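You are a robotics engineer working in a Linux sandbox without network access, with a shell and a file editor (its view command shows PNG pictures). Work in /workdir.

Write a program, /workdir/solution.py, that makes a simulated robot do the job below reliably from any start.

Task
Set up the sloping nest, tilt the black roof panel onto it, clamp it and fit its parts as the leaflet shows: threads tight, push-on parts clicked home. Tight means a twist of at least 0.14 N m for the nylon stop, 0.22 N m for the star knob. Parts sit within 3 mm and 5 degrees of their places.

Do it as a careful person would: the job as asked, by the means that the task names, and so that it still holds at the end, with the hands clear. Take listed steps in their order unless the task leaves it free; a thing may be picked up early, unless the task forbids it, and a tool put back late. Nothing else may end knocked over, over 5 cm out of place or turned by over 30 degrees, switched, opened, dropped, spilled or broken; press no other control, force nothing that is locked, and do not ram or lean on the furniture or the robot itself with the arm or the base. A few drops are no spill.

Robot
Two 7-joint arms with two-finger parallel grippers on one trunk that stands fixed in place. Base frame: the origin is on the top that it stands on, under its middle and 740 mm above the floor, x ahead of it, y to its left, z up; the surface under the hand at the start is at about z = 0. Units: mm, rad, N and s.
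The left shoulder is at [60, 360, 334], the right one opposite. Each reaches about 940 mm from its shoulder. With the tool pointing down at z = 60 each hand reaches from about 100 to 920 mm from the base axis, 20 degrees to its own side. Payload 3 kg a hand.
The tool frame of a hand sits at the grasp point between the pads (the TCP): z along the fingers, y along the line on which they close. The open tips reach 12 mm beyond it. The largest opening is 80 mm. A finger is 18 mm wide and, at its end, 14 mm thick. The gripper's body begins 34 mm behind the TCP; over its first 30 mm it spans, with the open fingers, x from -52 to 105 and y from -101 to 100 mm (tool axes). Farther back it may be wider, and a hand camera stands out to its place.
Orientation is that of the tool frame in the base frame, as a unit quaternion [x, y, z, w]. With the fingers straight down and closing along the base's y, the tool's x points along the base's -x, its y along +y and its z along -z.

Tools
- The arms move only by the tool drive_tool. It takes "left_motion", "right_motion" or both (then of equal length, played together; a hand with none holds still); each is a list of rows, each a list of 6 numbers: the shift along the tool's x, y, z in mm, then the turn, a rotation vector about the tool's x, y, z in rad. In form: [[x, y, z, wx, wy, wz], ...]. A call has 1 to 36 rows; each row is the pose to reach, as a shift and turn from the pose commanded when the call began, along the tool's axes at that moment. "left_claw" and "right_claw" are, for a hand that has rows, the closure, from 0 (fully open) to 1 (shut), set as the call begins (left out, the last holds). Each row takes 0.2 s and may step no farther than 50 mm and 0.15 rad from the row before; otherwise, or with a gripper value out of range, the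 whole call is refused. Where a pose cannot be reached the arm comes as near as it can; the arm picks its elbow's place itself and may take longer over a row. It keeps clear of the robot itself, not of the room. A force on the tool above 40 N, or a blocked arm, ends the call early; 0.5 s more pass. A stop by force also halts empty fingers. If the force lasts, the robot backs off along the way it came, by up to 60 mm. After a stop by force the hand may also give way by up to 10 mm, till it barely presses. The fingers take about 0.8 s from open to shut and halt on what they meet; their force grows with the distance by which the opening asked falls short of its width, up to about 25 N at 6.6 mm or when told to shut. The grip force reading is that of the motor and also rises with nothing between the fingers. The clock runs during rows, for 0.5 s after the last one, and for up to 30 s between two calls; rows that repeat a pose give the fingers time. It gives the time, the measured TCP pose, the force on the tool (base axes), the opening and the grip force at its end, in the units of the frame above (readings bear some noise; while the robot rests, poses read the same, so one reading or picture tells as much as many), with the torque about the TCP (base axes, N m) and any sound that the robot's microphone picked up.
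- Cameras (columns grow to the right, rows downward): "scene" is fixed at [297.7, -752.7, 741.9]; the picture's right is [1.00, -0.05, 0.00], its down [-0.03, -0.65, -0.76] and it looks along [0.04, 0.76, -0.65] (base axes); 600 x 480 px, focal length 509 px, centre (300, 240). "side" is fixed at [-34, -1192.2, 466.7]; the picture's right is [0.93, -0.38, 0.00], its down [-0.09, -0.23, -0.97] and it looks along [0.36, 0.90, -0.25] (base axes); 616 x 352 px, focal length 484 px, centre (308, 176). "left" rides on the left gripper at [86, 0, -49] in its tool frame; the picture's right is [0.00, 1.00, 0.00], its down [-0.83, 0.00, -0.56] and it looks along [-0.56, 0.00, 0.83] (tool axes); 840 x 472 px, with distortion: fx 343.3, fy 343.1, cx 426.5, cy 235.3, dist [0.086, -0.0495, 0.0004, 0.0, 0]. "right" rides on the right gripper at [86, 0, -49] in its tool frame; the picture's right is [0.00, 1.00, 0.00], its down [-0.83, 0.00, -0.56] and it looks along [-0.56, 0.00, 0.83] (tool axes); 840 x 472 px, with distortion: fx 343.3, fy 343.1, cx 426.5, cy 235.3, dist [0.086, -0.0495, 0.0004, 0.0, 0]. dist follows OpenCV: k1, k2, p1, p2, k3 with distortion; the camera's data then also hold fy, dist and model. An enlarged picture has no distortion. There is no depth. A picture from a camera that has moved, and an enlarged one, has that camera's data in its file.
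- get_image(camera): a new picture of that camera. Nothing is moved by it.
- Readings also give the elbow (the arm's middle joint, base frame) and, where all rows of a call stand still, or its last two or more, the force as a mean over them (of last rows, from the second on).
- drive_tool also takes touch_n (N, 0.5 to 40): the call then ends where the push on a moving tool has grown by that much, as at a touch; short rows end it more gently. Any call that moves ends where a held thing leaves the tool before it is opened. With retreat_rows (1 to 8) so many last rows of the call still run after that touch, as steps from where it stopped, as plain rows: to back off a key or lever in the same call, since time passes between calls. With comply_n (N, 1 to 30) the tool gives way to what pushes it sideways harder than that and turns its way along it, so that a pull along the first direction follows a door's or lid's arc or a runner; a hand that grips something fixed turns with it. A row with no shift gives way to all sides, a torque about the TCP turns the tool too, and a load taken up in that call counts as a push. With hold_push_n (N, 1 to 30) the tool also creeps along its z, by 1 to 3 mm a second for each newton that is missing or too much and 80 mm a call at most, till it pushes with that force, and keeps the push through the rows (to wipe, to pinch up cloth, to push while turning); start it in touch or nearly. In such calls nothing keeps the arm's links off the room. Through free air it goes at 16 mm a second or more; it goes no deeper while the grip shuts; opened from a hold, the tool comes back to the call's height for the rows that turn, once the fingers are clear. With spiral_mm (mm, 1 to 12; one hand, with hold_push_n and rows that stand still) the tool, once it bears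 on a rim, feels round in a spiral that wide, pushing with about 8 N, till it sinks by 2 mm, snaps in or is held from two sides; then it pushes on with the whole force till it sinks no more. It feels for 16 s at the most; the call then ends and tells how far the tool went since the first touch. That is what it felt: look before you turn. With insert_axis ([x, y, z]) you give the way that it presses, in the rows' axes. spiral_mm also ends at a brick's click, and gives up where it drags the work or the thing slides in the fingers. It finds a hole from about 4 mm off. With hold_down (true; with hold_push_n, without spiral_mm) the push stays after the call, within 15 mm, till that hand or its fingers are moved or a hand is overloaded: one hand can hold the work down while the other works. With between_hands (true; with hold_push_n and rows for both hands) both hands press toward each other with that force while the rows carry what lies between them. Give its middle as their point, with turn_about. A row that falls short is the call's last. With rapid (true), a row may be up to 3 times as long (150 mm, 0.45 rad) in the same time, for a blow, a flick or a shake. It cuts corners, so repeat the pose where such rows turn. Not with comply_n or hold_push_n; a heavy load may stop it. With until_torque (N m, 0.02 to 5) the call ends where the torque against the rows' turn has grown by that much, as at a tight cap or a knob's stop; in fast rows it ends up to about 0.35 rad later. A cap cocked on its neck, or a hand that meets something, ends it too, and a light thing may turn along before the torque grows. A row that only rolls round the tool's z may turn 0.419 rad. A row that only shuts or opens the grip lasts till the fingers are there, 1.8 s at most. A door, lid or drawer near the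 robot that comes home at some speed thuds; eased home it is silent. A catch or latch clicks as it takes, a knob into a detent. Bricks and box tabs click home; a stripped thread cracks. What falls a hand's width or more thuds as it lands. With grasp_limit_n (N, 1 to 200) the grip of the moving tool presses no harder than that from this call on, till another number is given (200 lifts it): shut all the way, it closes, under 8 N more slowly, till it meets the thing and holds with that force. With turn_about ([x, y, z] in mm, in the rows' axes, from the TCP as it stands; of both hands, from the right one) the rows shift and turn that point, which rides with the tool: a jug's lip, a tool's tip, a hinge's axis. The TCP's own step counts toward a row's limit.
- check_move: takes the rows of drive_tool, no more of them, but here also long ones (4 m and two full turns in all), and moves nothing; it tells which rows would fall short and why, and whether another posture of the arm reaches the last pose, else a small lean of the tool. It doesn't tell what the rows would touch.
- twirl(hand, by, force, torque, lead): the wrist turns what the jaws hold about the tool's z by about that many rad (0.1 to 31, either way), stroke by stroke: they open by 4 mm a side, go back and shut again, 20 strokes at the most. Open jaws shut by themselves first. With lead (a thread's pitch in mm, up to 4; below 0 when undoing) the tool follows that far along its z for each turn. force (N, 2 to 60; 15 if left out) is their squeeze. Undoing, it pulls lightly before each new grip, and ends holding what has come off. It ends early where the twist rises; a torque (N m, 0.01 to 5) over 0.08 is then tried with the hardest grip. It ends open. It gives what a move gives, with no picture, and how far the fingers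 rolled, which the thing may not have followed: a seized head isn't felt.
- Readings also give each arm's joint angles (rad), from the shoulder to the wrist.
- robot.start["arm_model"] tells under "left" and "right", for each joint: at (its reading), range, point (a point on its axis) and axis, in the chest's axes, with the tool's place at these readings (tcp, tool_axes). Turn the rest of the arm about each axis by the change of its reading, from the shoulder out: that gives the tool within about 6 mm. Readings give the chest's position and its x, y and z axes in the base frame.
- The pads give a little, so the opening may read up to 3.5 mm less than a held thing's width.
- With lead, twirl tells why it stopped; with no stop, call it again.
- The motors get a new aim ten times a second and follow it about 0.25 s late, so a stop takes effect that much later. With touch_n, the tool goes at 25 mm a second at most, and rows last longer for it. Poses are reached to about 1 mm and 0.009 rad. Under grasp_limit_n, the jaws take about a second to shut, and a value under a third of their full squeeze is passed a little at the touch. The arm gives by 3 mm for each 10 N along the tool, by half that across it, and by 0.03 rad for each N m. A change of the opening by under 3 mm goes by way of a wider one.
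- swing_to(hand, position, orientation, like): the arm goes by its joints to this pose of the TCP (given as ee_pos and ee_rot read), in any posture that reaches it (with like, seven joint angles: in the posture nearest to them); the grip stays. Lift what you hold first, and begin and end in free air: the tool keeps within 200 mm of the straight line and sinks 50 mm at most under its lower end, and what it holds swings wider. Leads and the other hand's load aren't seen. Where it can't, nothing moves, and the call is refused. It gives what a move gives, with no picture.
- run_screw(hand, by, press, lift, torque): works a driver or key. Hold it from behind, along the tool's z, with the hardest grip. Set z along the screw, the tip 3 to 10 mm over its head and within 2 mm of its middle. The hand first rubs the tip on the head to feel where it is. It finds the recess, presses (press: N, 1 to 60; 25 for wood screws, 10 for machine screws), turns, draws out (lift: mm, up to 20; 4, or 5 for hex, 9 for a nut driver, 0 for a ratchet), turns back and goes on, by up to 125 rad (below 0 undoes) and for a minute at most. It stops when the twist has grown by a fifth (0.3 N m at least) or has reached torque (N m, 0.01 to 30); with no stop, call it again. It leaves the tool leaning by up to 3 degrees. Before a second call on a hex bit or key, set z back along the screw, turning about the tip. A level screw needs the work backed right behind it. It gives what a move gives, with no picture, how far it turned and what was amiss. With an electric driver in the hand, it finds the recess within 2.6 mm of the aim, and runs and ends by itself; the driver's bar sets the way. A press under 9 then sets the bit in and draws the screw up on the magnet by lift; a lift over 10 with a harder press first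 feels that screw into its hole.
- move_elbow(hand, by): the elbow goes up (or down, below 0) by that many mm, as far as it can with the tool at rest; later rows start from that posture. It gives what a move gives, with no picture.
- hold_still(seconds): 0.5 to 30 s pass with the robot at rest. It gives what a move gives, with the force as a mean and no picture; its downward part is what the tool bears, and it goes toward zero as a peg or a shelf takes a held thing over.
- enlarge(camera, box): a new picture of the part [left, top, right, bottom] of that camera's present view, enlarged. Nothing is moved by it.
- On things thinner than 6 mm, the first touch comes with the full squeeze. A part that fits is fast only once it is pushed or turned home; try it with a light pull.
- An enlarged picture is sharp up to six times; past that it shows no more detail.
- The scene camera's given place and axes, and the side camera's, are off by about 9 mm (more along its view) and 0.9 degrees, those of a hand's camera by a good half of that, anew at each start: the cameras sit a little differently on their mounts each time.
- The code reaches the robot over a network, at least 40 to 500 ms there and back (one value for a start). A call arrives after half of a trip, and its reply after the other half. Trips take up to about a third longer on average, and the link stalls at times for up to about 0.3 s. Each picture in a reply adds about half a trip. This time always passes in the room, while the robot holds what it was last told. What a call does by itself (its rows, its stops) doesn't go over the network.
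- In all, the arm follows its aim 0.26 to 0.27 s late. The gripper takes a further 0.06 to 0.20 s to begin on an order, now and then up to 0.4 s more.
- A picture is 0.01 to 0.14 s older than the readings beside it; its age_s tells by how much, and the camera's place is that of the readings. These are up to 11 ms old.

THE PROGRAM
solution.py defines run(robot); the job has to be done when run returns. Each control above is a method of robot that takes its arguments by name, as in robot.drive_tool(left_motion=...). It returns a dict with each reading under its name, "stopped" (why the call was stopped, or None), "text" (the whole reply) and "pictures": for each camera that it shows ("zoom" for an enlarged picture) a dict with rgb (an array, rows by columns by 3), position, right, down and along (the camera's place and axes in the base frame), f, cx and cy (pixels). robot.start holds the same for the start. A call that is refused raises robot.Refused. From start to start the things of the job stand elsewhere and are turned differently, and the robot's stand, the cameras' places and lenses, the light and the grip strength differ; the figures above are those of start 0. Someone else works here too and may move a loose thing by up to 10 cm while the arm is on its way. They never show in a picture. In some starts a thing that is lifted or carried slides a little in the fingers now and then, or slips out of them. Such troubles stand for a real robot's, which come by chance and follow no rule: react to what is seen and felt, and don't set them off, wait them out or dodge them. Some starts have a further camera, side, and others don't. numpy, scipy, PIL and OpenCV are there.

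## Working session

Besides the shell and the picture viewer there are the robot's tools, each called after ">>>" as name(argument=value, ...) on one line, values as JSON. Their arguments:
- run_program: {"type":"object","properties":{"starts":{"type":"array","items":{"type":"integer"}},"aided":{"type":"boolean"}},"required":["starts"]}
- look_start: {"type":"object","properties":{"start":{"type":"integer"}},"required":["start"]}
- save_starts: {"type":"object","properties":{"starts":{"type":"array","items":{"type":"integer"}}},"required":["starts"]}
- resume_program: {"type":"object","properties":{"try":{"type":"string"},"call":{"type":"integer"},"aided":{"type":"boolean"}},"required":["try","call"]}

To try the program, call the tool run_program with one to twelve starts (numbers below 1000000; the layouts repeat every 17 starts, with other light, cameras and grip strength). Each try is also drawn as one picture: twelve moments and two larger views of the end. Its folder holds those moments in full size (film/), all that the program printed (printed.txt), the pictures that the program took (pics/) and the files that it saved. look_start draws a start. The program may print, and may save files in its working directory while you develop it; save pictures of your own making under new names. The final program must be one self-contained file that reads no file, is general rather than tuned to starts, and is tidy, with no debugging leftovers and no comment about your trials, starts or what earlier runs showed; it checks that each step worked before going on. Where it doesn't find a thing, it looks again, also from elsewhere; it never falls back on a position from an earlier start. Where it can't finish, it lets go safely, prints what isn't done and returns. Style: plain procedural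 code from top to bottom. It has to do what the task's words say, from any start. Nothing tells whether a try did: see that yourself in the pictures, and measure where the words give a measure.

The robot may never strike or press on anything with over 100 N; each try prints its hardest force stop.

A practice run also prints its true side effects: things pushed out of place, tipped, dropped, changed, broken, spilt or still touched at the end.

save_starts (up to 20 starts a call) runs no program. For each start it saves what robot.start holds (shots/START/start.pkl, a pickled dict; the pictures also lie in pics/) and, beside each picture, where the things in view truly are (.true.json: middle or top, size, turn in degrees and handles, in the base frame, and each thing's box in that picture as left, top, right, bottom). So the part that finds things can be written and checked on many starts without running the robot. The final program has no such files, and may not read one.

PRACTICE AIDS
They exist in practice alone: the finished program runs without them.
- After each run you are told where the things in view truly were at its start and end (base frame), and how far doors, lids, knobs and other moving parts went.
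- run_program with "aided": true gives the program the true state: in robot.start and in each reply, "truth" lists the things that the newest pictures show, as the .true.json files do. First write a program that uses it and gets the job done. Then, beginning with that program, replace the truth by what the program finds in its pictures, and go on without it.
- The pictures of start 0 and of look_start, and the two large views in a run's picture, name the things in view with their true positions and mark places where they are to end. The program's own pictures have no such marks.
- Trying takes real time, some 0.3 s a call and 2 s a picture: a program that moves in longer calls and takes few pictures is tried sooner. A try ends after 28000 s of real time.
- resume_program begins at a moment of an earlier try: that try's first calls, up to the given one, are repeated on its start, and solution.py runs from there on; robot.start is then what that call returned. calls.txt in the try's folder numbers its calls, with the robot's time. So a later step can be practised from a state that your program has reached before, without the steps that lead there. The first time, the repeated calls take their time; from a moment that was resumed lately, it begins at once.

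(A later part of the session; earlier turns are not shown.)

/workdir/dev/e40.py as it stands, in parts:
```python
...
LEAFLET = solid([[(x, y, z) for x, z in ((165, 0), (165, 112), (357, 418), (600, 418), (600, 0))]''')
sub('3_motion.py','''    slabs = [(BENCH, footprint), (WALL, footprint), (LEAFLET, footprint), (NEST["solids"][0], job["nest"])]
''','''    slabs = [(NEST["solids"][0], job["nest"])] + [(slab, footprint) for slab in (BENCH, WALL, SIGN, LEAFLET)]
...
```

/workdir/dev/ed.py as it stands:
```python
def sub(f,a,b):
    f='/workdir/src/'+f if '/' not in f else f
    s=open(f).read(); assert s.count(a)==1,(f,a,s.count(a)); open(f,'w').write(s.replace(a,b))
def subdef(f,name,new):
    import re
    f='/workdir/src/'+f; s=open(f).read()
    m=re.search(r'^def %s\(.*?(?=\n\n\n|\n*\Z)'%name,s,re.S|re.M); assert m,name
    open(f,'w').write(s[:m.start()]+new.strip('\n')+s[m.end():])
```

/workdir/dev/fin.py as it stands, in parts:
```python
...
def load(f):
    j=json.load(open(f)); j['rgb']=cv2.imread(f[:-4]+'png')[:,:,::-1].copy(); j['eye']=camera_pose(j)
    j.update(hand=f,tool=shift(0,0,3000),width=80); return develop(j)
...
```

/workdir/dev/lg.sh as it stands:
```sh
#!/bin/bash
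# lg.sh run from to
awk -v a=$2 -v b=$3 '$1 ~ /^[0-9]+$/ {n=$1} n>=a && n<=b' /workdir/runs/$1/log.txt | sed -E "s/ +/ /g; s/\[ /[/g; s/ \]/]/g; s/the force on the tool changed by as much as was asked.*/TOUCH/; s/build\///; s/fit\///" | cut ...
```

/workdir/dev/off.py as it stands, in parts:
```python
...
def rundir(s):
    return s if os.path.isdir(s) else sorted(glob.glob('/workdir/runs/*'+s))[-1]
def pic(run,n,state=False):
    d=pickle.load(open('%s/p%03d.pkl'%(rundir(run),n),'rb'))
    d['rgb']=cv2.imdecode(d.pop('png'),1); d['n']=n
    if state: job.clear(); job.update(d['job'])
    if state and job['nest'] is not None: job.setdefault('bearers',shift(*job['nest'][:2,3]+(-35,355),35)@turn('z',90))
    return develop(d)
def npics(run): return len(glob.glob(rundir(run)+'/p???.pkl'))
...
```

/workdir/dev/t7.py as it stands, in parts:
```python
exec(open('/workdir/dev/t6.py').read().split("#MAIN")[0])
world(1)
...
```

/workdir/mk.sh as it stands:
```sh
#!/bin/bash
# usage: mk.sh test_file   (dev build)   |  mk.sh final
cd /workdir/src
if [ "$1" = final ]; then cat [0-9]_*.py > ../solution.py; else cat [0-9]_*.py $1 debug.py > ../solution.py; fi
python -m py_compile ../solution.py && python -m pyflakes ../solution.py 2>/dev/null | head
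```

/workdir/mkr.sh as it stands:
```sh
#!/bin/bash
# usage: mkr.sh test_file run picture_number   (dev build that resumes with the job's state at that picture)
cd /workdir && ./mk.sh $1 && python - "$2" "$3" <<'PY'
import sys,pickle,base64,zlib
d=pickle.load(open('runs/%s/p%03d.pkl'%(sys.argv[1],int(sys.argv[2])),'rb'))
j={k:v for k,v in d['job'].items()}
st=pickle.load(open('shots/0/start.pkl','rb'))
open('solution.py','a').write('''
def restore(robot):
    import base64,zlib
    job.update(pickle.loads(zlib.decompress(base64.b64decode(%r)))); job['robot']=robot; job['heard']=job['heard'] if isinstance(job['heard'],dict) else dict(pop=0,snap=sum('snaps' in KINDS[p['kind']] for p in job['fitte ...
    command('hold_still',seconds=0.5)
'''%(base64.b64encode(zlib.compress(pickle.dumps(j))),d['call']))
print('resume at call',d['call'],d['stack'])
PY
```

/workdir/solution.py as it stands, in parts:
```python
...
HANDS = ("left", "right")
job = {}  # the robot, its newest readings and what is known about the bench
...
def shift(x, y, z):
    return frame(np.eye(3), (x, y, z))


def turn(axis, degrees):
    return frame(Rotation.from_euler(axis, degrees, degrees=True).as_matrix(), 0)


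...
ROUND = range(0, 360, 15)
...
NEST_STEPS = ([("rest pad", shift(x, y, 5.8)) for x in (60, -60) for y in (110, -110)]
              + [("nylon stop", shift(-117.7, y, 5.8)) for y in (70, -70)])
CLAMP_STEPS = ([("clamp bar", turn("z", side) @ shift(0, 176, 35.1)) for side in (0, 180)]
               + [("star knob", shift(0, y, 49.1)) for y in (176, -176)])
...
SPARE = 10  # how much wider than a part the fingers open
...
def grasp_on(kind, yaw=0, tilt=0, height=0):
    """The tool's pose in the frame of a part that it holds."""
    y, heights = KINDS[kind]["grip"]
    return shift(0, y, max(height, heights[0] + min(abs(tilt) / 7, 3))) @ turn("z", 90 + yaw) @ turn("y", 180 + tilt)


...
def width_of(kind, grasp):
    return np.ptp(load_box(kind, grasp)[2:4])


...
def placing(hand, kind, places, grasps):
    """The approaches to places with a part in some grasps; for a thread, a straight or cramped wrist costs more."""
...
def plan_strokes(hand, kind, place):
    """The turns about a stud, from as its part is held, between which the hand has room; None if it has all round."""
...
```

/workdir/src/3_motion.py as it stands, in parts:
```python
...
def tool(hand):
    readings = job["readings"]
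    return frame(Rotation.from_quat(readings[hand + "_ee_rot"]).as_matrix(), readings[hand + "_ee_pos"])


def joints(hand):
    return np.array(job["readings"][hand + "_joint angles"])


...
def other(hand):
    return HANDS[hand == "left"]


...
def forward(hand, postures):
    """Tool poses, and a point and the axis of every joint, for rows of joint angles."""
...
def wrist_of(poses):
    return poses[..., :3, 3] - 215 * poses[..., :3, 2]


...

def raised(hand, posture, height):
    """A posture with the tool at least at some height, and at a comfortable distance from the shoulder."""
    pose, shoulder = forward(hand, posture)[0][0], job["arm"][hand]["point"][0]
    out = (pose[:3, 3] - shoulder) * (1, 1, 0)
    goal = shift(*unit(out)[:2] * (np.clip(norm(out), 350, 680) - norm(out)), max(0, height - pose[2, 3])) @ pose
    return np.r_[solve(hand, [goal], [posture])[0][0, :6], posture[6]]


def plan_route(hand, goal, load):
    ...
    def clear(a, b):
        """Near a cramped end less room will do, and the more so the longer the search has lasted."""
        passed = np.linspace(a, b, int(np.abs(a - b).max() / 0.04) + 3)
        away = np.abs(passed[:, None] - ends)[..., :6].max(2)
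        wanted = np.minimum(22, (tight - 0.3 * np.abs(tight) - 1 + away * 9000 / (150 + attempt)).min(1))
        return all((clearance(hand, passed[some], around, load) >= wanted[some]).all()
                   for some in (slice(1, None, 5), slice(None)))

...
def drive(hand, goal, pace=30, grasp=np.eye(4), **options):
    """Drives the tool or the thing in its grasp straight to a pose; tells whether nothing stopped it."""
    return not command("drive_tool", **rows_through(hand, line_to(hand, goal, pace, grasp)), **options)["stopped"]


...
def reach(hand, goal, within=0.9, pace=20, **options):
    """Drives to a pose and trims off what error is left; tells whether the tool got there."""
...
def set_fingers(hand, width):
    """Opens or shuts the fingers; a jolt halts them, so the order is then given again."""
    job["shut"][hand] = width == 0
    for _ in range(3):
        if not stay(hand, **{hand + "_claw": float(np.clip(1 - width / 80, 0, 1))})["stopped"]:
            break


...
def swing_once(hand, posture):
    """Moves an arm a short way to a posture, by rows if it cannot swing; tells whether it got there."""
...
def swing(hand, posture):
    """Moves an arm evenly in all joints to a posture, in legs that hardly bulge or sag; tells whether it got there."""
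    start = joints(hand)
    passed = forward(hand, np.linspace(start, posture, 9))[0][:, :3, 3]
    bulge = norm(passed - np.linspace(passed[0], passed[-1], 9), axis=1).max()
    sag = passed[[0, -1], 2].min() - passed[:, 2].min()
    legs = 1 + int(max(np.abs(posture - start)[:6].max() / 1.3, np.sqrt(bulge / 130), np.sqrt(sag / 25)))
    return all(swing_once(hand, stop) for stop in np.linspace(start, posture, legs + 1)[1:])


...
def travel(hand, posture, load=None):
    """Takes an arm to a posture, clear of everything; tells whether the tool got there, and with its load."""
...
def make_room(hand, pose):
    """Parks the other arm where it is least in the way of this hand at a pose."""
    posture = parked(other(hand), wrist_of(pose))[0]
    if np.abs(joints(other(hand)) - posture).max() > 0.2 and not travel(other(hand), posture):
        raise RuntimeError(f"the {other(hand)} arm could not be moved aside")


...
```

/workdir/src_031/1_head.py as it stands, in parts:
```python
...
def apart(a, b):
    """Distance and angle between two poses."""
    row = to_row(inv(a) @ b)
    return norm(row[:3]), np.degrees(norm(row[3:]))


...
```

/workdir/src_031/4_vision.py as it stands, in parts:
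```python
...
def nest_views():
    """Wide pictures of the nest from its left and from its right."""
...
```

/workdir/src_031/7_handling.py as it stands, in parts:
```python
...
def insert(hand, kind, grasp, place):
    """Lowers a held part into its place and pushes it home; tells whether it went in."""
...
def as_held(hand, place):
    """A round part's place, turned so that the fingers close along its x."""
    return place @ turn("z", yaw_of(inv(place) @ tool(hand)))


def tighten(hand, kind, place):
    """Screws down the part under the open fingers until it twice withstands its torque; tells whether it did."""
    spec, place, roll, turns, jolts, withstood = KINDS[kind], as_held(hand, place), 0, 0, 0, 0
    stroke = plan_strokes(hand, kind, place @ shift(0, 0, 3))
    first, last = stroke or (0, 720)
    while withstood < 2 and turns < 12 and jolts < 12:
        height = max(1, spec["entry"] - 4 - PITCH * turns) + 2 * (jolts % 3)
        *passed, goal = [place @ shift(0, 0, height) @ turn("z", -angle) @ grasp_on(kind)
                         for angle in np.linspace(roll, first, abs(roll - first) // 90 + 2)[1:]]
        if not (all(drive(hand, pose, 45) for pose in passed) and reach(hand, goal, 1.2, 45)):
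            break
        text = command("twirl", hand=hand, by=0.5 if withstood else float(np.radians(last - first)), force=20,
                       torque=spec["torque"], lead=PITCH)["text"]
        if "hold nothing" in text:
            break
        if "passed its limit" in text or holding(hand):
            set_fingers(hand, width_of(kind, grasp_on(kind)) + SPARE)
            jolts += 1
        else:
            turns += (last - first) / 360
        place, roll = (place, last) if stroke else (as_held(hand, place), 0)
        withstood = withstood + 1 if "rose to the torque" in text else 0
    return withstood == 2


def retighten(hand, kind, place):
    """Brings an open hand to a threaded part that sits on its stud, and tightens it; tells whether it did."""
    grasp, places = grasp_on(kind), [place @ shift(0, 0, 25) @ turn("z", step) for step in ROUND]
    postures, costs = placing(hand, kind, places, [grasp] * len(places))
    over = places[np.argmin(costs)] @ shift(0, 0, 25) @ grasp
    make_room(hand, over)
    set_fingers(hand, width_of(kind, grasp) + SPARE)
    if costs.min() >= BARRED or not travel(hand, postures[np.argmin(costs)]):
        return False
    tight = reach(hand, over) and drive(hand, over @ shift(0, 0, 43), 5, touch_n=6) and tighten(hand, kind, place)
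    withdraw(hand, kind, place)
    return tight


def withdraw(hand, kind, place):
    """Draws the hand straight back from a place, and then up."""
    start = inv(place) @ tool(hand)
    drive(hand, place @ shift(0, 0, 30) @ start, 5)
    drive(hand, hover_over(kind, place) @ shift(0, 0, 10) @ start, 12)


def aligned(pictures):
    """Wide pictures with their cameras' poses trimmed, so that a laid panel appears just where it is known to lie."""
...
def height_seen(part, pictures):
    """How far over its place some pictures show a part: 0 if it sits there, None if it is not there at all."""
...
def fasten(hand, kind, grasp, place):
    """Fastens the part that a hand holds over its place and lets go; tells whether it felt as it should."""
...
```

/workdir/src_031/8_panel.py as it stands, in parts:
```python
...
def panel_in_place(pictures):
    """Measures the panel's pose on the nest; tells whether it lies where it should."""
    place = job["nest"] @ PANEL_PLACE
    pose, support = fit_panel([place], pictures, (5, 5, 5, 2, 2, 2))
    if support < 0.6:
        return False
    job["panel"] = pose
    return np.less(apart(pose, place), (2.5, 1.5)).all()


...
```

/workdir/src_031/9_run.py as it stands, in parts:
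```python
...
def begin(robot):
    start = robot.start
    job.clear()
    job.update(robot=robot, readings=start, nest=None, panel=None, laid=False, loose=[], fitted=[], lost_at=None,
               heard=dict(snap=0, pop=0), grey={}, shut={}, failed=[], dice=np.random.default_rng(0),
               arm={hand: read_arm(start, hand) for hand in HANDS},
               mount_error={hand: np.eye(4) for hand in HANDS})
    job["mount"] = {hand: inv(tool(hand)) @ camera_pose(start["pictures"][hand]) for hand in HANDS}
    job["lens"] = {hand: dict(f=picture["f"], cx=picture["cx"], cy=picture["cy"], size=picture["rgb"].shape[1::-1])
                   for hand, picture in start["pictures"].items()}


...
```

```bash
cd /workdir && bash dev/lg.sh 031_start354 222 262 330
```

```text
223 PIC 37 pick
 = confirm <[189. 122.2 0.1] [0. 0. 0.6]> 0.1s
224 488.7 pick/drive r {'touch_n': 6} [186.6 120.1 59.9] F [-0.7 -0.3 -0.4] M [0.02 -0.01 0.03] w 33.9 0.2 
225 490.9 pick/drive r {'touch_n': 6} [188.6 122.3 28.1] F [-0.7 0.4 0.5] M [0.01 -0.04 -0.03] w 33.9 0.0 
226 492.1 pick/set_fingers/stay r {'right_claw': 1.0} [188.7 122.4 28.4] F [-0.2 -1.3 -0.] M [0. 0.01 -0.01] w 23.0 41.9 
227 494.3 pick/drive r [183.1 116. 96.8] F [0. 0.1 0.3] M [-0.04 0.01 0.] w 23.0 42.2 
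228 496.8 carry/travel/swing/swing_once r [250.5 270.9 126.] F [-0.1 0.3 1.4] M [0.01 -0.02 0.01] w 23.0 42.4 
230 PIC 38 fasten/in_hand/in_hand
 in hand <[0.2 0.2 1.4] [-0. -0. 0.]>
231 500.0 fasten/insert/reach/drive r {'touch_n': 6} [254.2 269.7 96.2] F [0.4 0.1 0.7] M [0. -0.04 0.01] w 23.0 42.0 
232 501.0 fasten/insert/reach/drive r {'touch_n': 6} [253.3 269.3 94.5] F [0.3 -1.2 0.] M [0.02 0.02 -0.01] w 23.0 41.9 
233 502.0 fasten/insert/reach/drive r {'touch_n': 6} [254.2 270.6 95.4] F [-0.6 0. 0.3] M [0.01 -0.01 -0.02] w 23.0 41.7 
234 503.0 fasten/insert/reach/drive r {'touch_n': 6} [253. 270.2 95.4] F [-0.3 0.1 0.3] M [-0.01 0.01 -0.02] w 23.0 42.1 
235 504.9 fasten/insert/drive r {'touch_n': 4} [256.8 270.3 90.] F [0.7 -0.5 0.3] M [0. 0. 0.] w 23.0 42.5 ['stopped in row 5 (right hand): TOUCH
236 507.7 fasten/insert/stay r {'hold_push_n': 10} [259.3 270.2 86.3] F [0.2 -1.7 -8.1] M [0.02 0.08 -0.] w 23.0 42.2 
237 509.3 fasten/set_fingers/stay r {'right_claw': 0.58} [259.2 270.2 86.2] F [0.5 -0.3 -1.5] M [0.03 -0.01 0.] w 33.9 0.0 
 = plan_strokes (-75, -15) 0.0s
238 512.8 fasten/tighten/reach/drive r [259.9 270.4 83.4] F [-0.4 0.7 0.] M [0.01 -0.02 -0.01] w 33.9 0.0 
239 513.8 fasten/tighten/reach/drive r [259.9 270.4 83.3] F [-0.3 -0.7 0.1] M [-0.01 -0.01 0.] w 33.9 0.0 ['right hand out of reach, approached as far as the arm can: row 1 (row 1: the arm would meet the other arm; sho']
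240 514.8 fasten/tighten/reach/drive r [259.9 270.4 83.3] F [-0.2 -0.2 -0.] M [-0.01 0.01 -0.03] w 33.9 0.0 ['right hand out of reach, approached as far as the arm can: row 1 (row 1: the arm would meet the other arm; sho']
241 515.8 fasten/tighten/reach/drive r [259.9 270.4 83.3] F [-0.1 -0.3 -1.] M [-0.03 -0.01 -0.01] w 33.9 0.1 ['right hand out of reach, approached as far as the arm can: row 1 (row 1: the arm would meet the other arm; sho']
242 516.8 fasten/withdraw/drive r [259.9 270.4 83.3] F [-0.6 0.4 -0.8] M [0. 0.02 0.01] w 33.9 0.0 ['right hand out of reach, approached as far as the arm can: row 1 (row 1: the arm would meet the other arm; sho']
243 517.8 fasten/withdraw/drive r [259.9 270.4 83.3] F [-0.3 0. 0.2] M [0.01 -0.03 -0.01] w 33.9 0.0 ['right hand out of reach, approached as far as the arm can: row 1 (row 1: the arm would meet the other arm; sho']
244 PIC 39 fit
 seen nylon stop 7 > {'snap': 4, 'pop': 0}
245 522.1 make_room/travel/swing/swing_once r [524.2 -81.9 551.3] F [-0.9 -0. 0.1] M [0.02 0.03 0.] w 33.9 0.0 
246 524.4 make_room/travel/swing/swing_once r [590.1 -585.2 481.9] F [0. -0.6 -0.7] M [-0.01 -0.02 -0.] w 33.9 0.0 
247 527.4 make_room/travel/swing/swing_once r [237.4 -948.2 318.5] F [0.1 -0.1 -0.5] M [0.03 0.03 0.02] w 33.9 0.0 
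248 530.5 look/travel/swing/swing_once l [472.4 547.4 356.6] F [-0.8 0.4 -0.2] M [0.03 0.01 -0.02] w 80.0 0.1 
249 533.4 look/travel/swing/swing_once l [331.9 251.9 356.] F [0.5 0.6 -0.3] M [0.01 0.04 -0.02] w 80.0 0.2 
250 534.4 look_down/look/set_fingers/stay l {'left_claw': 0.0} [332.1 251.9 356.1] F [-0.1 -0.2 0.6] M [-0.03 0.01 -0.02] w 80.0 0.1 
251 PIC 40 nest_views/look_down/look
252 536.8 look/travel/swing/swing_once l [331.6 148.6 356.1] F [-0.1 -0.2 0.4] M [0. -0.01 -0.01] w 80.0 0.1 
253 537.8 look_down/look/set_fingers/stay l {'left_claw': 0.0} [331.5 148.8 356.1] F [-1.2 -0.4 0.1] M [-0.02 -0.01 -0.01] w 80.0 0.1 
254 PIC 41 nest_views/look_down/look
 seen nylon stop 4 > {'snap': 4, 'pop': 0}
255 540.1 retighten/set_fingers/stay l {'left_claw': 0.57} [331.5 148.7 356.1] F [-1.4 0.1 -0.4] M [-0.02 -0.01 0.] w 34.2 0.0 
256 543.4 make_room/travel/swing/swing_once l [520.1 498.1 378.4] F [1. -0. 0.7] M [-0.03 0.01 0.01] w 34.2 0.1 
257 547.0 make_room/travel/swing/swing_once l [256.3 929.4 215.8] F [0.6 0.3 0.1] M [-0.01 -0.01 -0.01] w 34.2 0.1 
258 548.8 retighten/set_fingers/stay r {'right_claw': 0.57} [236.3 -948.2 318.8] F [0.3 0.4 -0.5] M [-0.02 -0. 0.01] w 33.9 0.1 
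259 550.4 stand_clear/travel/swing/swing_once l [237.4 948. 318.9] F [-0.2 -0.9 0.] M [-0.01 0.02 0.01] w 34.2 0.1 
260 551.6 stand_clear/travel/swing/swing_once r [236.3 -948.1 319.] F [0.3 0.8 -0.8] M [-0. -0.01 -0.02] w 33.9 0.1 
```

```bash
cd /workdir && bash dev/lg.sh 026_start316 343 353 250; cat dev/t37.py; cat dev/t6.py
```

```text
343 carry/travel/swing/swing_once swing_to REFUSED it found no way there; nothing moved [335.64 -74.9 300.] [0.82 -0.18 0.04 2.61 -1.02 -0.01 1.39]
343 805.9 carry/travel/swing/swing_once l [270. -220.9 185.2] F [-0.1 -0.3 0.1] M [-0.01 0.01 -0.01] w 21.4 36.3 
344 813.8 carry/travel/swing/swing_once l [316.3 -138.5 261.6] F [0.7 0.5 0.9] M [-0.05 0.01 -0.03] w 21.4 35.6 
345 819.2 carry/travel/swing/swing_once l [336.7 -75.7 301.1] F [0.1 -0.1 -0.1] M [-0.02 0.03 -0.03] w 21.4 36.9 
346 821.1 carry/travel/swing/swing_once l [384.5 -21.5 188.1] F [0.7 1. -5.7] M [-0.12 0.05 -0.05] w 21.7 36.8 ['stopped (left hand): the force on the tool passed its limit at 40 N (the readings are from after the stop); th']
347 823.7 carry/travel/drive l {'touch_n': 10} [377.2 -20.3 235.4] F [0.2 0. 0.4] M [0.01 0.01 0.03] w 21.7 36.1 
348 826.1 carry/travel/swing/swing_once l [271.3 -199.2 208.4] F [-0.4 1.5 1.5] M [0.04 -0.01 -0.02] w 21.7 35.7 
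349 828.3 carry/travel/swing/swing_once l [309.7 -123.5 205.8] F [-0.8 -0.2 0.4] M [-0.05 0.01 -0.01] w 21.7 35.8 
350 830.8 carry/travel/swing/swing_once l [243.7 -84.6 391.5] F [0.6 -0. 0.4] M [0.01 0. -0.02] w 21.7 35.8 
351 832.6 carry/travel/swing/swing_once l [265.6 -99.1 303.7] F [0.6 0.2 0.] M [0.02 0.03 0.01] w 21.7 35.6 
352 834.5 carry/travel/swing/swing_once l [335.4 -75. 214.3] F [0.8 0.1 0.2] M [-0.01 -0.03 -0.02] w 21.7 36.0 
exec(open('/workdir/dev/off.py').read().split("if __name")[0])
def rooms(hand,kind,place,others):
    arm, around, rolls = job["arm"][hand], surroundings(), np.arange(-180, 181, 30)
    goals = np.array([place @ turn("z", -roll) @ grasp_on(kind) for roll in rolls])
    seeds = joints(hand) + np.outer(np.radians(rolls), np.eye(7)[6]) * (arm["axis"][6] @ arm["tool"][:3, 2])
    postures, slack = solve(hand, goals, seeds)
    return arm_gaps(hand, postures, others, around).round(0), postures[6]
for d in sorted(glob.glob('/workdir/runs/02[67]_*')+glob.glob('/workdir/runs/031_*')):
    if int(d.split('start')[1])%17 not in (1,7,14): continue
    L=open(d+'/log.txt').read(); k=L.find('= plan_strokes')
    if k<0: continue
    n=int(re.findall(r'PIC (\d+)',L[:k])[-1]); p=pic(d,n,True); hand=p['hand']; kind='nylon stop'
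    place=as_held(hand,job['nest']@NEST_STEPS[4][1])@shift(0,0,3)
    best=parked(other(hand),wrist_of(place@grasp_on(kind)))[0]
    print(d[-12:],n,hand,joints(hand),'other',joints(other(hand))[0].round(2),best[0].round(2),'wrist',wrist_of(tool(hand)).round(0))
    print('   ',*rooms(hand,kind,place,joints(other(hand)))); print('   ',rooms(hand,kind,place,best)[0])
exec(open('/workdir/dev/off.py').read().split("if __name__")[0])
import time
base=pickle.load(open('/workdir/dev/job2.pkl','rb'))
PANEL_PLACE = shift(-0.7, 0, 27.8)
def world(s):
    f='/workdir/dev/job%d.pkl'%s
    if os.path.exists(f): job.update(pickle.load(open(f,'rb')))
    else:
        job.update(base); T=truth(s); c=[t for t in T if 'panel' in t['name']][0]['centre']
        job['nest']=shift(c[0]+35,c[1]-355,0)@NEST_RISE; job['panel']=shift(c[0],c[1],35)@turn('z',90)
        job['loose']=[dict(kind=t['name'],pose=shift(*t['centre'][:2],0)@turn('z',t['yaw']+{'clamp bar':-90,'star knob':30}.get(t['name'],0))) for t in T if t['name'] in KINDS]
    job.update(bearers=job['panel'],fitted=[],failed=[],dice=np.random.default_rng(0))
    for h in HANDS: job['readings'][h+'_joint angles']=parked(h,(900,0,0))[0]
def go(hand,q,goal,w,load=None):
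    job['readings'][hand+'_width']=w; t=''
    for h,p in ((other(hand),parked(other(hand),wrist_of(goal))[0]),(hand,q)):
        if np.abs(joints(h)-p).max()>(0.2 if h!=hand else 0):
            t0=time.time(); r=plan_route(h,p,load if h==hand else None); job['readings'][h+'_joint angles']=p
            t+='!NOROUTE'+h if not r else '~%d/%.0fs'%(len(r),time.time()-t0) if len(r)>3 or time.time()-t0>3 else ''
    return t
#MAIN
for s in map(int,sys.argv[1:]):
    world(s)
    out=[]; t0=time.time()
    for steps in (NEST_STEPS,CLAMP_STEPS,PANEL_STEPS):
        if steps is CLAMP_STEPS: job['panel']=job['nest']@PANEL_PLACE
        for kind,place in steps:
            place=(job['panel'] if steps is PANEL_STEPS else job['nest'])@place
            txt=kind.split()[-1][:3]+':'
            for k in range(3):
                parts=[p for p in job['loose'] if p['kind']==kind]
                if not parts: break
                plan=plan_pick(parts,place); direct=plan and plan['direct']
                if not plan: txt+='NOPICK%s'%parts[0]['pose'][:2,3].round(); forget(parts[0]); break
                part,hand,grasp,q=(plan[k] for k in ('part','hand','grasp','posture'))
                txt+=go(hand,q,part['pose']@grasp,plan['width']); forget(part)
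                txt+=hand[0].upper()+('%.0f'%lean(grasp,DOWN) if lean(grasp,DOWN)>1 else '')+('(%.0f)'%0 if 0>7 else '')+('f' if abs(q[4])>2 else '')
                if direct:
                    pl=[place@turn('z',a) for a in KINDS[kind]['alike']]; qs,c=placing(hand,kind,pl,[grasp]*len(pl)); i=c.argmin()
                    txt+=go(hand,qs[i],pl[i]@grasp,30,load_of(kind,grasp))
                    if 'torque' in KINDS[kind]:
                        y=np.degrees(np.arctan2(-grasp[1,1],-grasp[0,1])); st=plan_strokes(hand,kind,pl[i]@turn('z',y)@shift(0,0,5)); txt+=('[%d,%d]'%st if st else '')+'q%.2f'%qs[i][5]
                    break
                rest=plan_rest(hand,kind,grasp,place)
                if not rest: txt+='NOREST'; break
                txt+=go(hand,rest[2],rest[1],30,load_of(kind,grasp))
                txt+=">%s"%rest[0]["pose"][:2,3].round().astype(int); job["loose"].append(rest[0])
            else: txt+='FAIL'
            if 'torque' in KINDS[kind] or not re.fullmatch(r'...:([LR]\d*)?',txt): out.append(txt)
            job['fitted'].append(dict(kind=kind,pose=place))
    print(s,job['nest'][:2,3].round(),' '.join(out),'%.0fs'%(time.time()-t0),flush=True)
```

```bash
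cd /workdir && cat > dev/e41.py <<'E'
import sys; sys.path.insert(0,'/workdir/dev')
from ed import *
sub('3_motion.py','''    return all(swing_once(hand, stop) for stop in np.linspace(start, posture, legs + 1)[1:])
''','''    stops = np.linspace(start, posture, legs + 1)
    for before, stop in zip(stops, stops[1:]):
        if not swing_once(hand, stop):
            if any(bump in job["readings"]["text"] for bump in ("was blocked", "passed its limit")):
                job["bumps"].append(wrist_of(tool(hand)))
                swing_once(hand, before)
            return False
    return True
''')
sub('3_motion.py','''def raised(hand, posture, height):''','''def bump_gaps(hand, postures):
    """For each place where a wrist was when its arm bumped into something, how near some postures come to it."""
    return np.array([norm(wrist_of(forward(hand, postures)[0]) - bump, axis=1).min() for bump in job["bumps"]])


def raised(hand, posture, height):''')
sub('3_motion.py','''        away = np.abs(passed[:, None] - ends)[..., :6].max(2)
''','''        if (bump_gaps(hand, passed) < np.minimum(0.8 * bump_gaps(hand, ends), 120)).any():
            return False
        away = np.abs(passed[:, None] - ends)[..., :6].max(2)
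''')
sub('9_run.py','shut={}, failed=[], dice','shut={}, failed=[], bumps=[], dice')
sub('8_panel.py','''    job["panel"] = pose
    return np.less''','''    for part in job["fitted"][len(NEST_STEPS + CLAMP_STEPS):]:
        part["pose"] = pose @ inv(job["panel"]) @ part["pose"]
    job["panel"] = pose
    return np.less''')
sub('7_handling.py','''    stroke = plan_strokes(hand, kind, place @ shift(0, 0, 3))
''','''    make_room(hand, place @ grasp_on(kind))
    stroke = plan_strokes(hand, kind, place @ shift(0, 0, 3))
''')
subdef('7_handling.py','retighten','''
def retighten(hand, kind, place):
    """Brings an open hand to a threaded part that sits on its stud, and tightens it; tells whether it did."""
    places = [place @ shift(0, 0, 25) @ turn("z", step) for step in ROUND]
    for grasp in (grasp_on(kind, tilt=tilt) for tilt in (0, 15, -15, 30, -30)):
        postures, costs = placing(hand, kind, places, [grasp] * len(places))
        over, posture = places[np.argmin(costs)], postures[np.argmin(costs)]
        if costs.min() > 12:
            continue
        make_room(hand, over @ grasp)
        set_fingers(hand, width_of(kind, grasp) + SPARE)
        if travel(hand, posture) and reach(hand, over @ shift(0, 0, 25) @ grasp):
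            tight = drive(hand, over @ shift(0, 0, -18) @ grasp, 5, touch_n=6) and tighten(hand, kind, place)
            withdraw(hand, kind, place)
            return tight
    return False
''')
sub('/workdir/dev/off.py',"    if state: job.clear(); job.update(d['job'])\n","    if state: job.clear(); job.update(d['job']); job.setdefault('bumps',[]); job.setdefault('laid',False)\n")
sub('/workdir/mkr.sh',"job['robot']=robot;","job['robot']=robot; job.setdefault('bumps',[]);")
sub('/workdir/dev/t6.py',"fitted=[],failed=[],","fitted=[],failed=[],bumps=[],")
E
python dev/e41.py; ./mk.sh final; awk 'length>120' solution.py
cat > dev/t41.py <<'E'
exec(open('/workdir/dev/off.py').read().split("if __name")[0])
# achieved parked joints vs model
errs=[]
for r in ('031_start354','031_start358','031_start364'):
  for n in range(14,min(npics(r),90),3):
    d=pickle.load(open('%s/p%03d.pkl'%(rundir(r),n),'rb')); job.update(d['job']); q=joints(other(d['hand']))
    P=[0.15, -0.5, -1.4, 1.9, 0, 1.0, -0.8]+np.outer(np.linspace(-1.1,1.1,221),(1,0,-1,0,0,0,0))
    errs.append(np.abs(P-q).max(1).min())
print(np.sort(errs)[::-1][:20])
p=pic('031_start354',39,True)
for kind,pl in [NEST_STEPS[4],NEST_STEPS[5],CLAMP_STEPS[2],CLAMP_STEPS[3]]:
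  place=job['nest']@pl
  for hand in HANDS:
    places = [place @ shift(0, 0, 25) @ turn("z", step) for step in ROUND]
    print(kind,pl[1,3],hand,[placing(hand, kind, places, [grasp_on(kind,tilt=t)] * len(places))[1].min().round(1) for t in (0,15,-15,30,-30)])
E
python dev/t41.py; python dev/t37.py
```

```text
[0.07 0.06 0.06 0.06 0.06 0.06 0.05 0.05 0.05 0.05 0.05 0.05 0.05 0.05 0.05 0.05 0.04 0.04 0.04 0.04]
nylon stop 70.0 left [np.float64(1212.5), np.float64(1212.6), np.float64(1212.5), np.float64(1212.5), np.float64(1212.5)]
nylon stop 70.0 right [np.float64(1005.3), np.float64(1.5), np.float64(1.1), np.float64(1.8), np.float64(1.1)]
nylon stop -70.0 left [np.float64(1212.5), np.float64(5.9), np.float64(7.6), np.float64(5.7), np.float64(5.7)]
nylon stop -70.0 right [np.float64(1.1), np.float64(1.1), np.float64(1.1), np.float64(1.1), np.float64(1.1)]
star knob 176.0 left [np.float64(1212.5), np.float64(1212.5), np.float64(1212.5), np.float64(1005.6), np.float64(1008.1)]
star knob 176.0 right [np.float64(1001.3), np.float64(1.4), np.float64(1.3), np.float64(1.2), np.float64(1.1)]
star knob -176.0 left [np.float64(1.4), np.float64(1.3), np.float64(1.3), np.float64(1.2), np.float64(1.2)]
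star knob -176.0 right [np.float64(1.2), np.float64(1.1), np.float64(1.1), np.float64(1.1), np.float64(1.2)]
026_start303 35 right [ 1.25  0.57  0.08  1.82 -0.45  0.73 -1.5 ] other 0.68 0.91 wrist [196. 271. 334.]
    [18. 18. 18. 18. 18. 18. 18. 18. 18. 18. 18. 18. 18.] [ 1.29  0.67  0.06  1.8  -0.87  0.75 -1.13]
    [18. 18. 18. 18. 18. 18. 18. 18. 18. 18. 18. 18. 18.]
026_start307 38 right [ 1.31  0.57  0.    1.83 -0.39  0.71 -1.54] other 0.69 0.92 wrist [196. 270. 334.]
    [18. 18. 18. 18. 18. 18. 18. 18. 18. 18. 18. 18. 18.] [ 1.35  0.67 -0.01  1.8  -0.82  0.72 -1.16]
    [18. 18. 18. 18. 18. 18. 18. 18. 18. 18. 18. 18. 18.]
026_start313 39 right [ 1.26  0.58  0.07  1.82 -0.45  0.73 -1.49] other 0.62 0.92 wrist [195. 271. 333.]
    [17. 17. 17. 17. 17. 17. 17. 17. 17. 17. 17. 17. 17.] [ 1.3   0.67  0.05  1.8  -0.86  0.74 -1.13]
    [17. 17. 17. 17. 17. 17. 17. 17. 17. 17. 17. 17. 17.]
027_start324 37 right [ 1.26  0.57  0.07  1.83 -0.44  0.73 -1.5 ] other 0.68 0.92 wrist [195. 270. 334.]
    [18. 18. 18. 18. 18. 18. 18. 18. 18. 18. 18. 18. 18.] [ 1.3   0.67  0.05  1.8  -0.86  0.74 -1.14]
    [18. 18. 18. 18. 18. 18. 18. 18. 18. 18. 18. 18. 18.]
027_start330 46 right [ 1.29  0.53 -0.01  1.97 -0.96  0.42  0.24] other 1.01 0.91 wrist [159. 217. 313.]
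    [17. 17. 17. 17. 17. 17. 17. 17. 17. 17. 17. 17. 17.] [ 1.33  0.67  0.01  1.8  -0.83  0.73  0.16]
    [17. 17. 17. 17. 17. 17. 17. 17. 17. 17. 17. 17. 17.]
031_start354 38 right [ 1.26  0.53  0.03  1.97 -0.98  0.43  0.24] other 1.18 0.92 wrist [160. 217. 313.]
    [17. 17. 17. 17. 17. 17. 17. 17. 17. 17. 17. 17. 17.] [ 1.3   0.67  0.04  1.8  -0.85  0.74  0.17]
    [17. 17. 17. 17. 17. 17. 17. 17. 17. 17. 17. 17. 17.]
031_start358 37 right [ 1.26  0.57  0.07  1.83 -0.45  0.72 -1.5 ] other 0.69 0.92 wrist [195. 270. 334.]
    [17. 17. 17. 17. 17. 17. 17. 17. 17. 17. 17. 17. 17.] [ 1.3   0.67  0.05  1.8  -0.86  0.74 -1.14]
    [17. 17. 17. 17. 17. 17. 17. 17. 17. 17. 17. 17. 17.]
031_start364 41 right [ 1.26  0.57  0.06  1.83 -0.44  0.72 -1.5 ] other 0.63 0.92 wrist [195. 271. 334.]
    [18. 18. 18. 18. 18. 18. 18. 18. 18. 18. 18. 18. 18.] [ 1.3   0.67  0.04  1.8  -0.86  0.74 -1.14]
    [18. 18. 18. 18. 18. 18. 18. 18. 18. 18. 18. 18. 18.]
031_start371 38 right [ 1.33  0.59  0.03  1.83 -0.79  0.78 -0.67] other 0.89 0.92 wrist [145. 270. 311.]
    [18. 18. 18. 18. 18. 18. 18. 18. 18. 18. 18. 18. 18.] [ 1.31  0.67  0.04  1.8  -0.86  0.74 -0.61]
    [18. 18. 18. 18. 18. 18. 18. 18. 18. 18. 18. 18. 18.]
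```

```bash
cd /workdir && python - <<'E'
import sys; sys.path.insert(0,'/workdir/dev')
from ed import *
sub('3_motion.py','- posture).max() > 0.2 and not travel','- posture).max() > 0.12 and not travel')
E
cat > src/t_x.py <<'E'
TRACE=['plan_strokes','tighten','retighten']
def run(robot):
    restore(robot)
    kind,place=NEST_STEPS[4]; place=as_held('right',job['nest']@place)
    grasp=min((grasp_on(kind,0,t) for t in (15,-15)),key=lambda g: apart(place@g,tool('right'))[1])
    print(fasten('right',kind,grasp,place))
E
./mkr.sh t_x.py 031_start354 38
```

```text
resume at call 230 fit/fasten/in_hand/in_hand
```

>>> resume_program(try="031_start354", call=230)

```text
start 354: the program ran to its end; ended at 715 s after 50 calls; force stops 0; side effects: none; picture: runs/032_start354/film.png
truly, at the start (base frame, mm): black roof panel middle [345.0, 555.0, 46.0], turned 0.0 degrees; clamp bar middle [193.0, -63.0, 7.0], turned -71.0 degrees; rail slider middle [295.0, -167.0, 18.0], turned -63.0 degrees; clamp bar middle [76.0, -54.0, 7.0], turned -83.0 degrees; rail slider middle [348.0, -274.0, 18.0], turned -108.0 degrees; rest pad middle [140.0, 253.0, 11.0], turned -107.0 degrees; rest pad middle [220.0, 411.0, 11.0], turned -113.0 degrees; rest pad middle [211.0, 306.0, 11.0], turned -121.0 degrees; rest pad middle [222.0, 237.0, 11.0], turned -82.0 degrees; nylon stop middle [144.0, 179.0, 26.0], turned -80.0 degrees; nylon stop middle [189.0, 121.0, 26.0], turned -92.0 degrees; star knob middle [177.0, 29.0, 15.0], turned -88.0 degrees; rail buffer middle [318.0, -22.0, 17.0], turned -122.0 degrees; drain spout middle [263.0, -32.0, 17.0], turned -116.0 degrees; star knob middle [251.0, -91.0, 15.0], turned -124.0 degrees; rail buffer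 middle [343.0, -87.0, 17.0], turned -108.0 degrees
truly, at the end (base frame, mm): black roof panel middle [345.0, 555.0, 46.0], turned 0.0 degrees; clamp bar middle [193.0, -63.0, 7.0], turned -71.0 degrees; rail slider middle [295.0, -167.0, 18.0], turned -63.0 degrees; rail slider middle [348.0, -274.0, 18.0], turned -108.0 degrees; rest pad middle [423.0, 90.0, 157.0], turned -76.0 degrees; rest pad middle [319.0, 90.0, 97.0], turned 81.0 degrees; rest pad middle [319.0, 310.0, 97.0], turned -92.0 degrees; rest pad middle [423.0, 310.0, 157.0], turned -79.0 degrees; nylon stop middle [208.0, 294.0, 12.0], turned 39.0 degrees; nylon stop middle [262.0, 270.0, 81.0], turned -34.0 degrees; star knob middle [177.0, 29.0, 15.0], turned -88.0 degrees; rail buffer middle [318.0, -22.0, 17.0], turned -122.0 degrees; drain spout middle [263.0, -32.0, 17.0], turned -116.0 degrees; star knob middle [251.0, -91.0, 15.0], turned -124.0 degrees; rail buffer middle [343.0, -87.0, 17.0], turned -108.0 degrees; drain spout middle [497.0, -145.0, 17.0], turned -85.0 degrees
True
```

```bash
cd /workdir && bash dev/lg.sh 032_start354 237 290 200 | cut -c1-200 | awk 'NR<=14 || NR>40'; grep -c "meet the other" runs/032_start354/log.txt
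cat > src/t_x.py <<'E'
TRACE=['plan_strokes','tighten','retighten']
def run(robot):
    restore(robot)
    kind,place=NEST_STEPS[4]; place=job['nest']@place
    print(retighten('left',kind,place) or retighten('right',kind,place))
    print(height_seen(dict(kind=kind,pose=place), aligned(nest_views())))
E
./mkr.sh t_x.py 031_start354 41
```

```text
237 511.7 make_room/travel/swing/swing_once l [250.7 937.6 250.5] F [0.6 0.5 0.1] M [-0.02 -0.02 0.] w 79.7 0.1 
 = plan_strokes (-75, -15) 0.1s
238 514.6 fasten/tighten/reach/drive r [260.5 270.7 83.4] F [0.8 -1.1 0.8] M [-0.04 -0. 0.02] w 34.1 0.1 
239 515.6 fasten/tighten/reach/drive r [256.8 270.2 87.7] F [0.6 0.4 -0.5] M [0. -0.01 0.01] w 34.1 0.0 
240 516.6 fasten/tighten/reach/drive r [258.3 270.7 87.4] F [0.1 0.3 -0.9] M [0. -0.01 0.01] w 34.1 0.0 
241 523.8 fasten/tighten r {'by': 1.05, 'force': 20, 'torque': 0.2, 'lead': 1.25} [258.7 269.9 87.2] F [0.5 -0.4 0.2] M [-0. 0.01 -0.] w 36.3 0.0 ['fingers rolled: 1.047', 'strokes: 1']
242 526.2 fasten/tighten/reach/drive r [257.7 270.6 87.3] F [0.6 -0.1 -0.1] M [0.01 0.02 -0.01] w 36.3 0.1 
243 533.7 fasten/tighten r {'by': 1.05, 'force': 20, 'torque': 0.2, 'lead': 1.25} [258.2 270.7 87.4] F [-0.5 0. 0.2] M [0.02 0.01 -0.01] w 37.1 0.1 ['fingers rolled: 1.047', 'strokes: 1']
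244 536.1 fasten/tighten/reach/drive r [257.7 270.4 86.9] F [0.7 0.1 0.8] M [-0. 0.02 0.04] w 37.1 0.1 
245 543.4 fasten/tighten r {'by': 1.05, 'force': 20, 'torque': 0.2, 'lead': 1.25} [258.4 271. 87.3] F [-0.3 1. -0.] M [0.02 0.02 -0.01] w 37.1 0.0 ['fingers rolled: 1.047', 'strokes: 1']
246 545.8 fasten/tighten/reach/drive r [258.7 269.8 86.6] F [0.1 -0. -0.3] M [-0.02 -0.05 -0.] w 37.1 0.0 
247 546.8 fasten/tighten/reach/drive r [257.9 270.7 87.1] F [-0.8 -0.4 -0.5] M [0.02 0.02 -0.01] w 37.1 0.0 
248 554.0 fasten/tighten r {'by': 1.05, 'force': 20, 'torque': 0.2, 'lead': 1.25} [258.3 270.6 87.1] F [0.7 -0.3 -0.2] M [-0.01 -0.01 0.04] w 37.1 0.1 ['fingers rolled: 1.047', 'strokes: 1']
249 556.4 fasten/tighten/reach/drive r [257.8 270.2 86.5] F [0. -0.2 -0.2] M [-0.04 -0. -0.03] w 37.1 0.1 
276 696.8 fasten/tighten r {'by': 1.05, 'force': 20, 'torque': 0.2, 'lead': 1.25} [260.4 270. 84.7] F [0.2 -0.1 -0.7] M [-0. -0.02 -0.01] w 37.5 0.0 ['fingers rolled: 0.716', 'strokes: 2', 'stopped: t
277 698.2 fasten/tighten/reach/drive r [259.8 270.4 85.2] F [-0.1 -0. -0.5] M [-0.02 0.02 0.03] w 37.5 0.2 
278 711.2 fasten/tighten r {'by': 0.5, 'force': 20, 'torque': 0.2, 'lead': 1.25} [260.1 270. 85.2] F [-0.1 -0.5 -0.4] M [-0.01 0.01 -0.01] w 37.5 0.0 ['fingers rolled: 0.017', 'strokes: 2', 'stopped: 
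 = tighten True 0.3s
279 713.4 fasten/withdraw/drive r [245.3 270.5 111.4] F [0. -0. -0.2] M [-0.02 -0.03 0.02] w 37.5 0.1 
280 714.6 fasten/withdraw/drive r [245.3 270. 119.5] F [0.9 0.3 -0.2] M [0.01 -0.01 0.02] w 37.5 0.0 ['right hand out of reach, approached as far as the arm can: row 2 (row 2: the arm would meet the o
1
resume at call 254 fit/nest_views/look_down/look
```

>>> resume_program(try="031_start354", call=254)

```text
start 354: the program ran to its end; ended at 620 s after 46 calls; force stops 1, the hardest at 40 N; side effects: none; picture: runs/033_start354/film.png
truly, at the start (base frame, mm): black roof panel middle [345.0, 555.0, 46.0], turned 0.0 degrees; clamp bar middle [193.0, -63.0, 7.0], turned -71.0 degrees; rail slider middle [295.0, -167.0, 18.0], turned -63.0 degrees; clamp bar middle [76.0, -54.0, 7.0], turned -83.0 degrees; rail slider middle [348.0, -274.0, 18.0], turned -108.0 degrees; rest pad middle [140.0, 253.0, 11.0], turned -107.0 degrees; rest pad middle [220.0, 411.0, 11.0], turned -113.0 degrees; rest pad middle [211.0, 306.0, 11.0], turned -121.0 degrees; rest pad middle [222.0, 237.0, 11.0], turned -82.0 degrees; nylon stop middle [144.0, 179.0, 26.0], turned -80.0 degrees; nylon stop middle [189.0, 121.0, 26.0], turned -92.0 degrees; star knob middle [177.0, 29.0, 15.0], turned -88.0 degrees; rail buffer middle [318.0, -22.0, 17.0], turned -122.0 degrees; drain spout middle [263.0, -32.0, 17.0], turned -116.0 degrees; star knob middle [251.0, -91.0, 15.0], turned -124.0 degrees; rail buffer middle [343.0, -87.0, 17.0], turned -108.0 degrees
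truly, at the end (base frame, mm): black roof panel middle [345.0, 555.0, 46.0], turned 0.0 degrees; clamp bar middle [193.0, -63.0, 7.0], turned -71.0 degrees; rail slider middle [295.0, -167.0, 18.0], turned -63.0 degrees; clamp bar middle [76.0, -54.0, 7.0], turned -83.0 degrees; rail slider middle [348.0, -274.0, 18.0], turned -108.0 degrees; rest pad middle [423.0, 90.0, 157.0], turned -76.0 degrees; rest pad middle [319.0, 90.0, 97.0], turned 81.0 degrees; rest pad middle [319.0, 310.0, 97.0], turned -92.0 degrees; rest pad middle [423.0, 310.0, 157.0], turned -79.0 degrees; nylon stop middle [208.0, 294.0, 12.0], turned 39.0 degrees; nylon stop middle [260.0, 270.0, 84.0], turned -39.0 degrees; star knob middle [177.0, 29.0, 15.0], turned -88.0 degrees; rail buffer middle [318.0, -22.0, 17.0], turned -122.0 degrees; drain spout middle [263.0, -32.0, 17.0], turned -116.0 degrees; star knob middle [251.0, -91.0, 15.0], turned -124.0 degrees; rail buffer middle [343.0, -87.0, 17.0], turned -108.0 degrees
False
4
```

```bash
cd /workdir && bash dev/lg.sh 033_start354 254 300 300 | sed -E "s/ M \[[^]]*\]//; s/'force': 20, 'torque': 0.2, 'lead': 1.25//"
```

```text
255 540.5 restore r {'seconds': 0.5} [236.6 -947.2 318.9] F [-0.3 0.6 -0.5] w 33.8 0.1 
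 = retighten False 0.8s
256 544.6 make_room/travel/swing/swing_once l [522. 496.4 371.6] F [0.7 -0.3 0.3] w 79.7 0.0 
257 547.6 make_room/travel/swing/swing_once l [256.4 926.9 202.6] F [0.1 -0.3 0.1] w 79.7 0.1 
258 549.4 retighten/set_fingers/stay r {'right_claw': 0.57} [236.3 -948.1 318.9] F [0.1 -0.1 0.4] w 33.8 0.1 
259 553.8 retighten/travel/swing/swing_once r [645.4 -504.9 601.] F [0.2 0.1 0.] w 33.8 0.1 
260 557.2 retighten/travel/swing/swing_once r [434.5 157. 631.6] F [0.5 -1.1 -1.1] w 33.8 0.0 
261 559.8 retighten/travel/swing/swing_once r [431. 200.8 250.5] F [-0.6 -0. -0.3] w 33.8 0.0 
262 561.9 retighten/travel/swing/swing_once r [238.8 270.2 148.] F [-0.1 0.6 0.3] w 33.8 0.1 
263 563.8 retighten/reach/drive r [234. 270.2 126.9] F [-0. 0.1 -0.5] w 33.8 0.0 
264 564.8 retighten/reach/drive r [235. 270.5 126.] F [-0.4 0.2 -0.6] w 33.8 0.0 
265 567.5 retighten/drive r {'touch_n': 6} [257.8 270.7 89.6] F [-0.1 0.2 -0.5] w 33.8 0.1 
266 568.7 make_room/travel/swing/swing_once l [250.9 938.1 250.9] F [0.9 0.3 1.1] w 79.7 0.1 
 = plan_strokes (105, 165) 0.0s
267 570.2 retighten/tighten/drive r [257.6 270.8 88.7] F [-0.4 -0.3 0.2] w 33.8 0.2 ["right hand out of reach, approached as far as the arm can: row 3 (row 3: the arm would meet the robot's body; "]
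268 571.2 retighten/tighten/reach/drive r [257.6 270.9 88.9] F [-0.8 -0.8 1.1] w 33.8 0.0 ["right hand out of reach, approached as far as the arm can: row 1 (row 1: the arm would meet the robot's body; "]
269 572.1 retighten/tighten/reach/drive r [257.6 270.9 88.8] F [-0. -0.3 -0.4] w 33.8 0.0 ["right hand out of reach, approached as far as the arm can: row 1 (row 1: the arm would meet the robot's body; "]
270 573.1 retighten/tighten/reach/drive r [257.6 270.9 88.8] F [-0.3 -0.2 -0.1] w 33.8 0.0 ["right hand out of reach, approached as far as the arm can: row 1 (row 1: the arm would meet the robot's body; "]
271 574.2 retighten/tighten/reach/drive r [257.6 270.9 88.8] F [0.3 0.5 1.] w 33.8 0.0 ["right hand out of reach, approached as far as the arm can: row 1 (row 1: the arm would meet the robot's body; "]
272 577.4 retighten/tighten r {'by': 1.05, } [257.8 270.9 88.9] F [0.4 -0.5 -0.3] w 23.3 20.1 ['fingers rolled: 0.0', 'strokes: 0', 'stopped: the wrist has no room to roll']
273 579.5 retighten/tighten/set_fingers/stay r {'right_claw': 0.57} [257.8 270.9 88.8] F [-0.2 -0.9 0.1] w 34.1 0.1 
274 580.5 retighten/tighten/reach/drive r [257.8 270.9 88.8] F [-1.3 0.2 -0.2] w 34.1 0.0 ["right hand out of reach, approached as far as the arm can: row 1 (row 1: the arm would meet the robot's body; "]
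275 581.6 retighten/tighten/reach/drive r [257.8 270.9 88.8] F [0.4 0.8 -0.1] w 34.1 0.0 ["right hand out of reach, approached as far as the arm can: row 1 (row 1: the arm would meet the robot's body; "]
276 582.5 retighten/tighten/reach/drive r [257.8 270.9 88.8] F [1.1 -0.2 0.1] w 34.1 0.0 ["right hand out of reach, approached as far as the arm can: row 1 (row 1: the arm would meet the robot's body; "]
277 583.5 retighten/tighten/reach/drive r [257.8 270.9 88.8] F [-0. 0.5 -0.3] w 34.1 0.1 ["right hand out of reach, approached as far as the arm can: row 1 (row 1: the arm would meet the robot's body; "]
278 586.6 retighten/tighten r {'by': 1.05, } [257.8 270.9 88.8] F [-0.1 -0.1 0.3] w 23.2 20.5 ['fingers rolled: 0.0', 'strokes: 0', 'stopped: the wrist has no room to roll']
279 587.8 retighten/tighten/set_fingers/stay r {'right_claw': 0.57} [257.9 270.9 88.8] F [-0.8 0. -0.1] w 34.0 0.0 
280 588.8 retighten/tighten/reach/drive r [257.8 270.9 88.8] F [-0.3 1. -0.6] w 34.0 0.0 ["right hand out of reach, approached as far as the arm can: row 1 (row 1: the arm would meet the robot's body; "]
281 589.8 retighten/tighten/reach/drive r [257.8 270.9 88.8] F [0.4 0.2 -0.1] w 34.0 0.1 ["right hand out of reach, approached as far as the arm can: row 1 (row 1: the arm would meet the robot's body; "]
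282 590.8 retighten/tighten/reach/drive r [257.8 270.9 88.8] F [-0.3 0.3 0.4] w 34.0 0.1 ["right hand out of reach, approached as far as the arm can: row 1 (row 1: the arm would meet the robot's body; "]
283 591.8 retighten/tighten/reach/drive r [257.8 270.9 88.8] F [0.1 -0.8 -0.6] w 34.0 0.1 ["right hand out of reach, approached as far as the arm can: row 1 (row 1: the arm would meet the robot's body; "]
 = tighten False 0.1s
284 592.8 retighten/withdraw/drive r [257.8 270.9 88.8] F [-0.8 0. -0.] w 34.0 0.0 ["right hand out of reach, approached as far as the arm can: row 1 (row 1: the arm would meet the robot's body; "]
285 593.8 retighten/withdraw/drive r [257.8 270.9 88.8] F [-0.5 -0.9 -0.3] w 34.0 0.0 ["right hand out of reach, approached as far as the arm can: row 1 (row 1: the arm would meet the robot's body; "]
 = retighten False 1.5s
286 595.9 make_room/travel/swing/swing_once r [264.9 267.8 91.9] F [0.8 -3.9 0.7] w 39.2 2.9 ['stopped (right hand): the force on the tool passed its limit at 40 N (the readings are from after the stop); t']
287 make_room/travel/swing/swing_once swing_to REFUSED it found no way there; nothing moved [258.09 270.86 89.34] [1.54 0.63 -0.27 1.93 -0.79 0.4 -2.69]
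287 597.3 make_room/travel/swing/swing_once r [258.2 271.7 90.] F [-0.8 -0.4 0.1] w 38.8 0.0 
288 599.9 look/make_room/travel/drive r {'touch_n': 10} [250.5 268.4 123.4] F [-1.4 0.5 -8.6] w 38.5 0.0 ['stopped in row 6 (right hand): TOUCH
289 602.6 make_room/travel/swing/swing_once r [621.4 131.3 533.5] F [-0.7 -0.6 -0.2] w 39.0 0.0 
290 604.2 make_room/travel/swing/swing_once r [704.9 -369.7 874.3] F [-0.4 0.1 -0.1] w 39.0 0.1 
291 606.3 make_room/travel/swing/swing_once r [563.7 -819.9 628.8] F [0.4 0.3 -0.] w 39.0 0.1 
292 609.2 make_room/travel/swing/swing_once r [237.5 -948.2 319.8] F [-0.2 0.2 1.] w 39.0 0.1 
293 612.1 look/travel/swing/swing_once l [468. 552.4 386.8] F [-0.1 0.5 0.2] w 79.7 0.0 
294 614.8 look/travel/swing/swing_once l [331.6 251.8 356.3] F [-0.1 -0. 0.3] w 79.7 0.1 
295 615.8 look_down/look/set_fingers/stay l {'left_claw': 0.0} [331.7 251.8 356.3] F [0.7 0. -0.] w 79.7 0.0 
296 PIC 1 nest_views/look_down/look
297 618.3 look/travel/swing/swing_once l [332.1 148.7 356.4] F [0.3 -0.3 -0.3] w 79.7 0.1 
298 619.3 look_down/look/set_fingers/stay l {'left_claw': 0.0} [332.1 148.7 356.2] F [0.9 -0.1 -0.8] w 79.7 0.1 
299 PIC 2 nest_views/look_down/look
 seen nylon stop 4 > {'snap': 4, 'pop': 0}
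```

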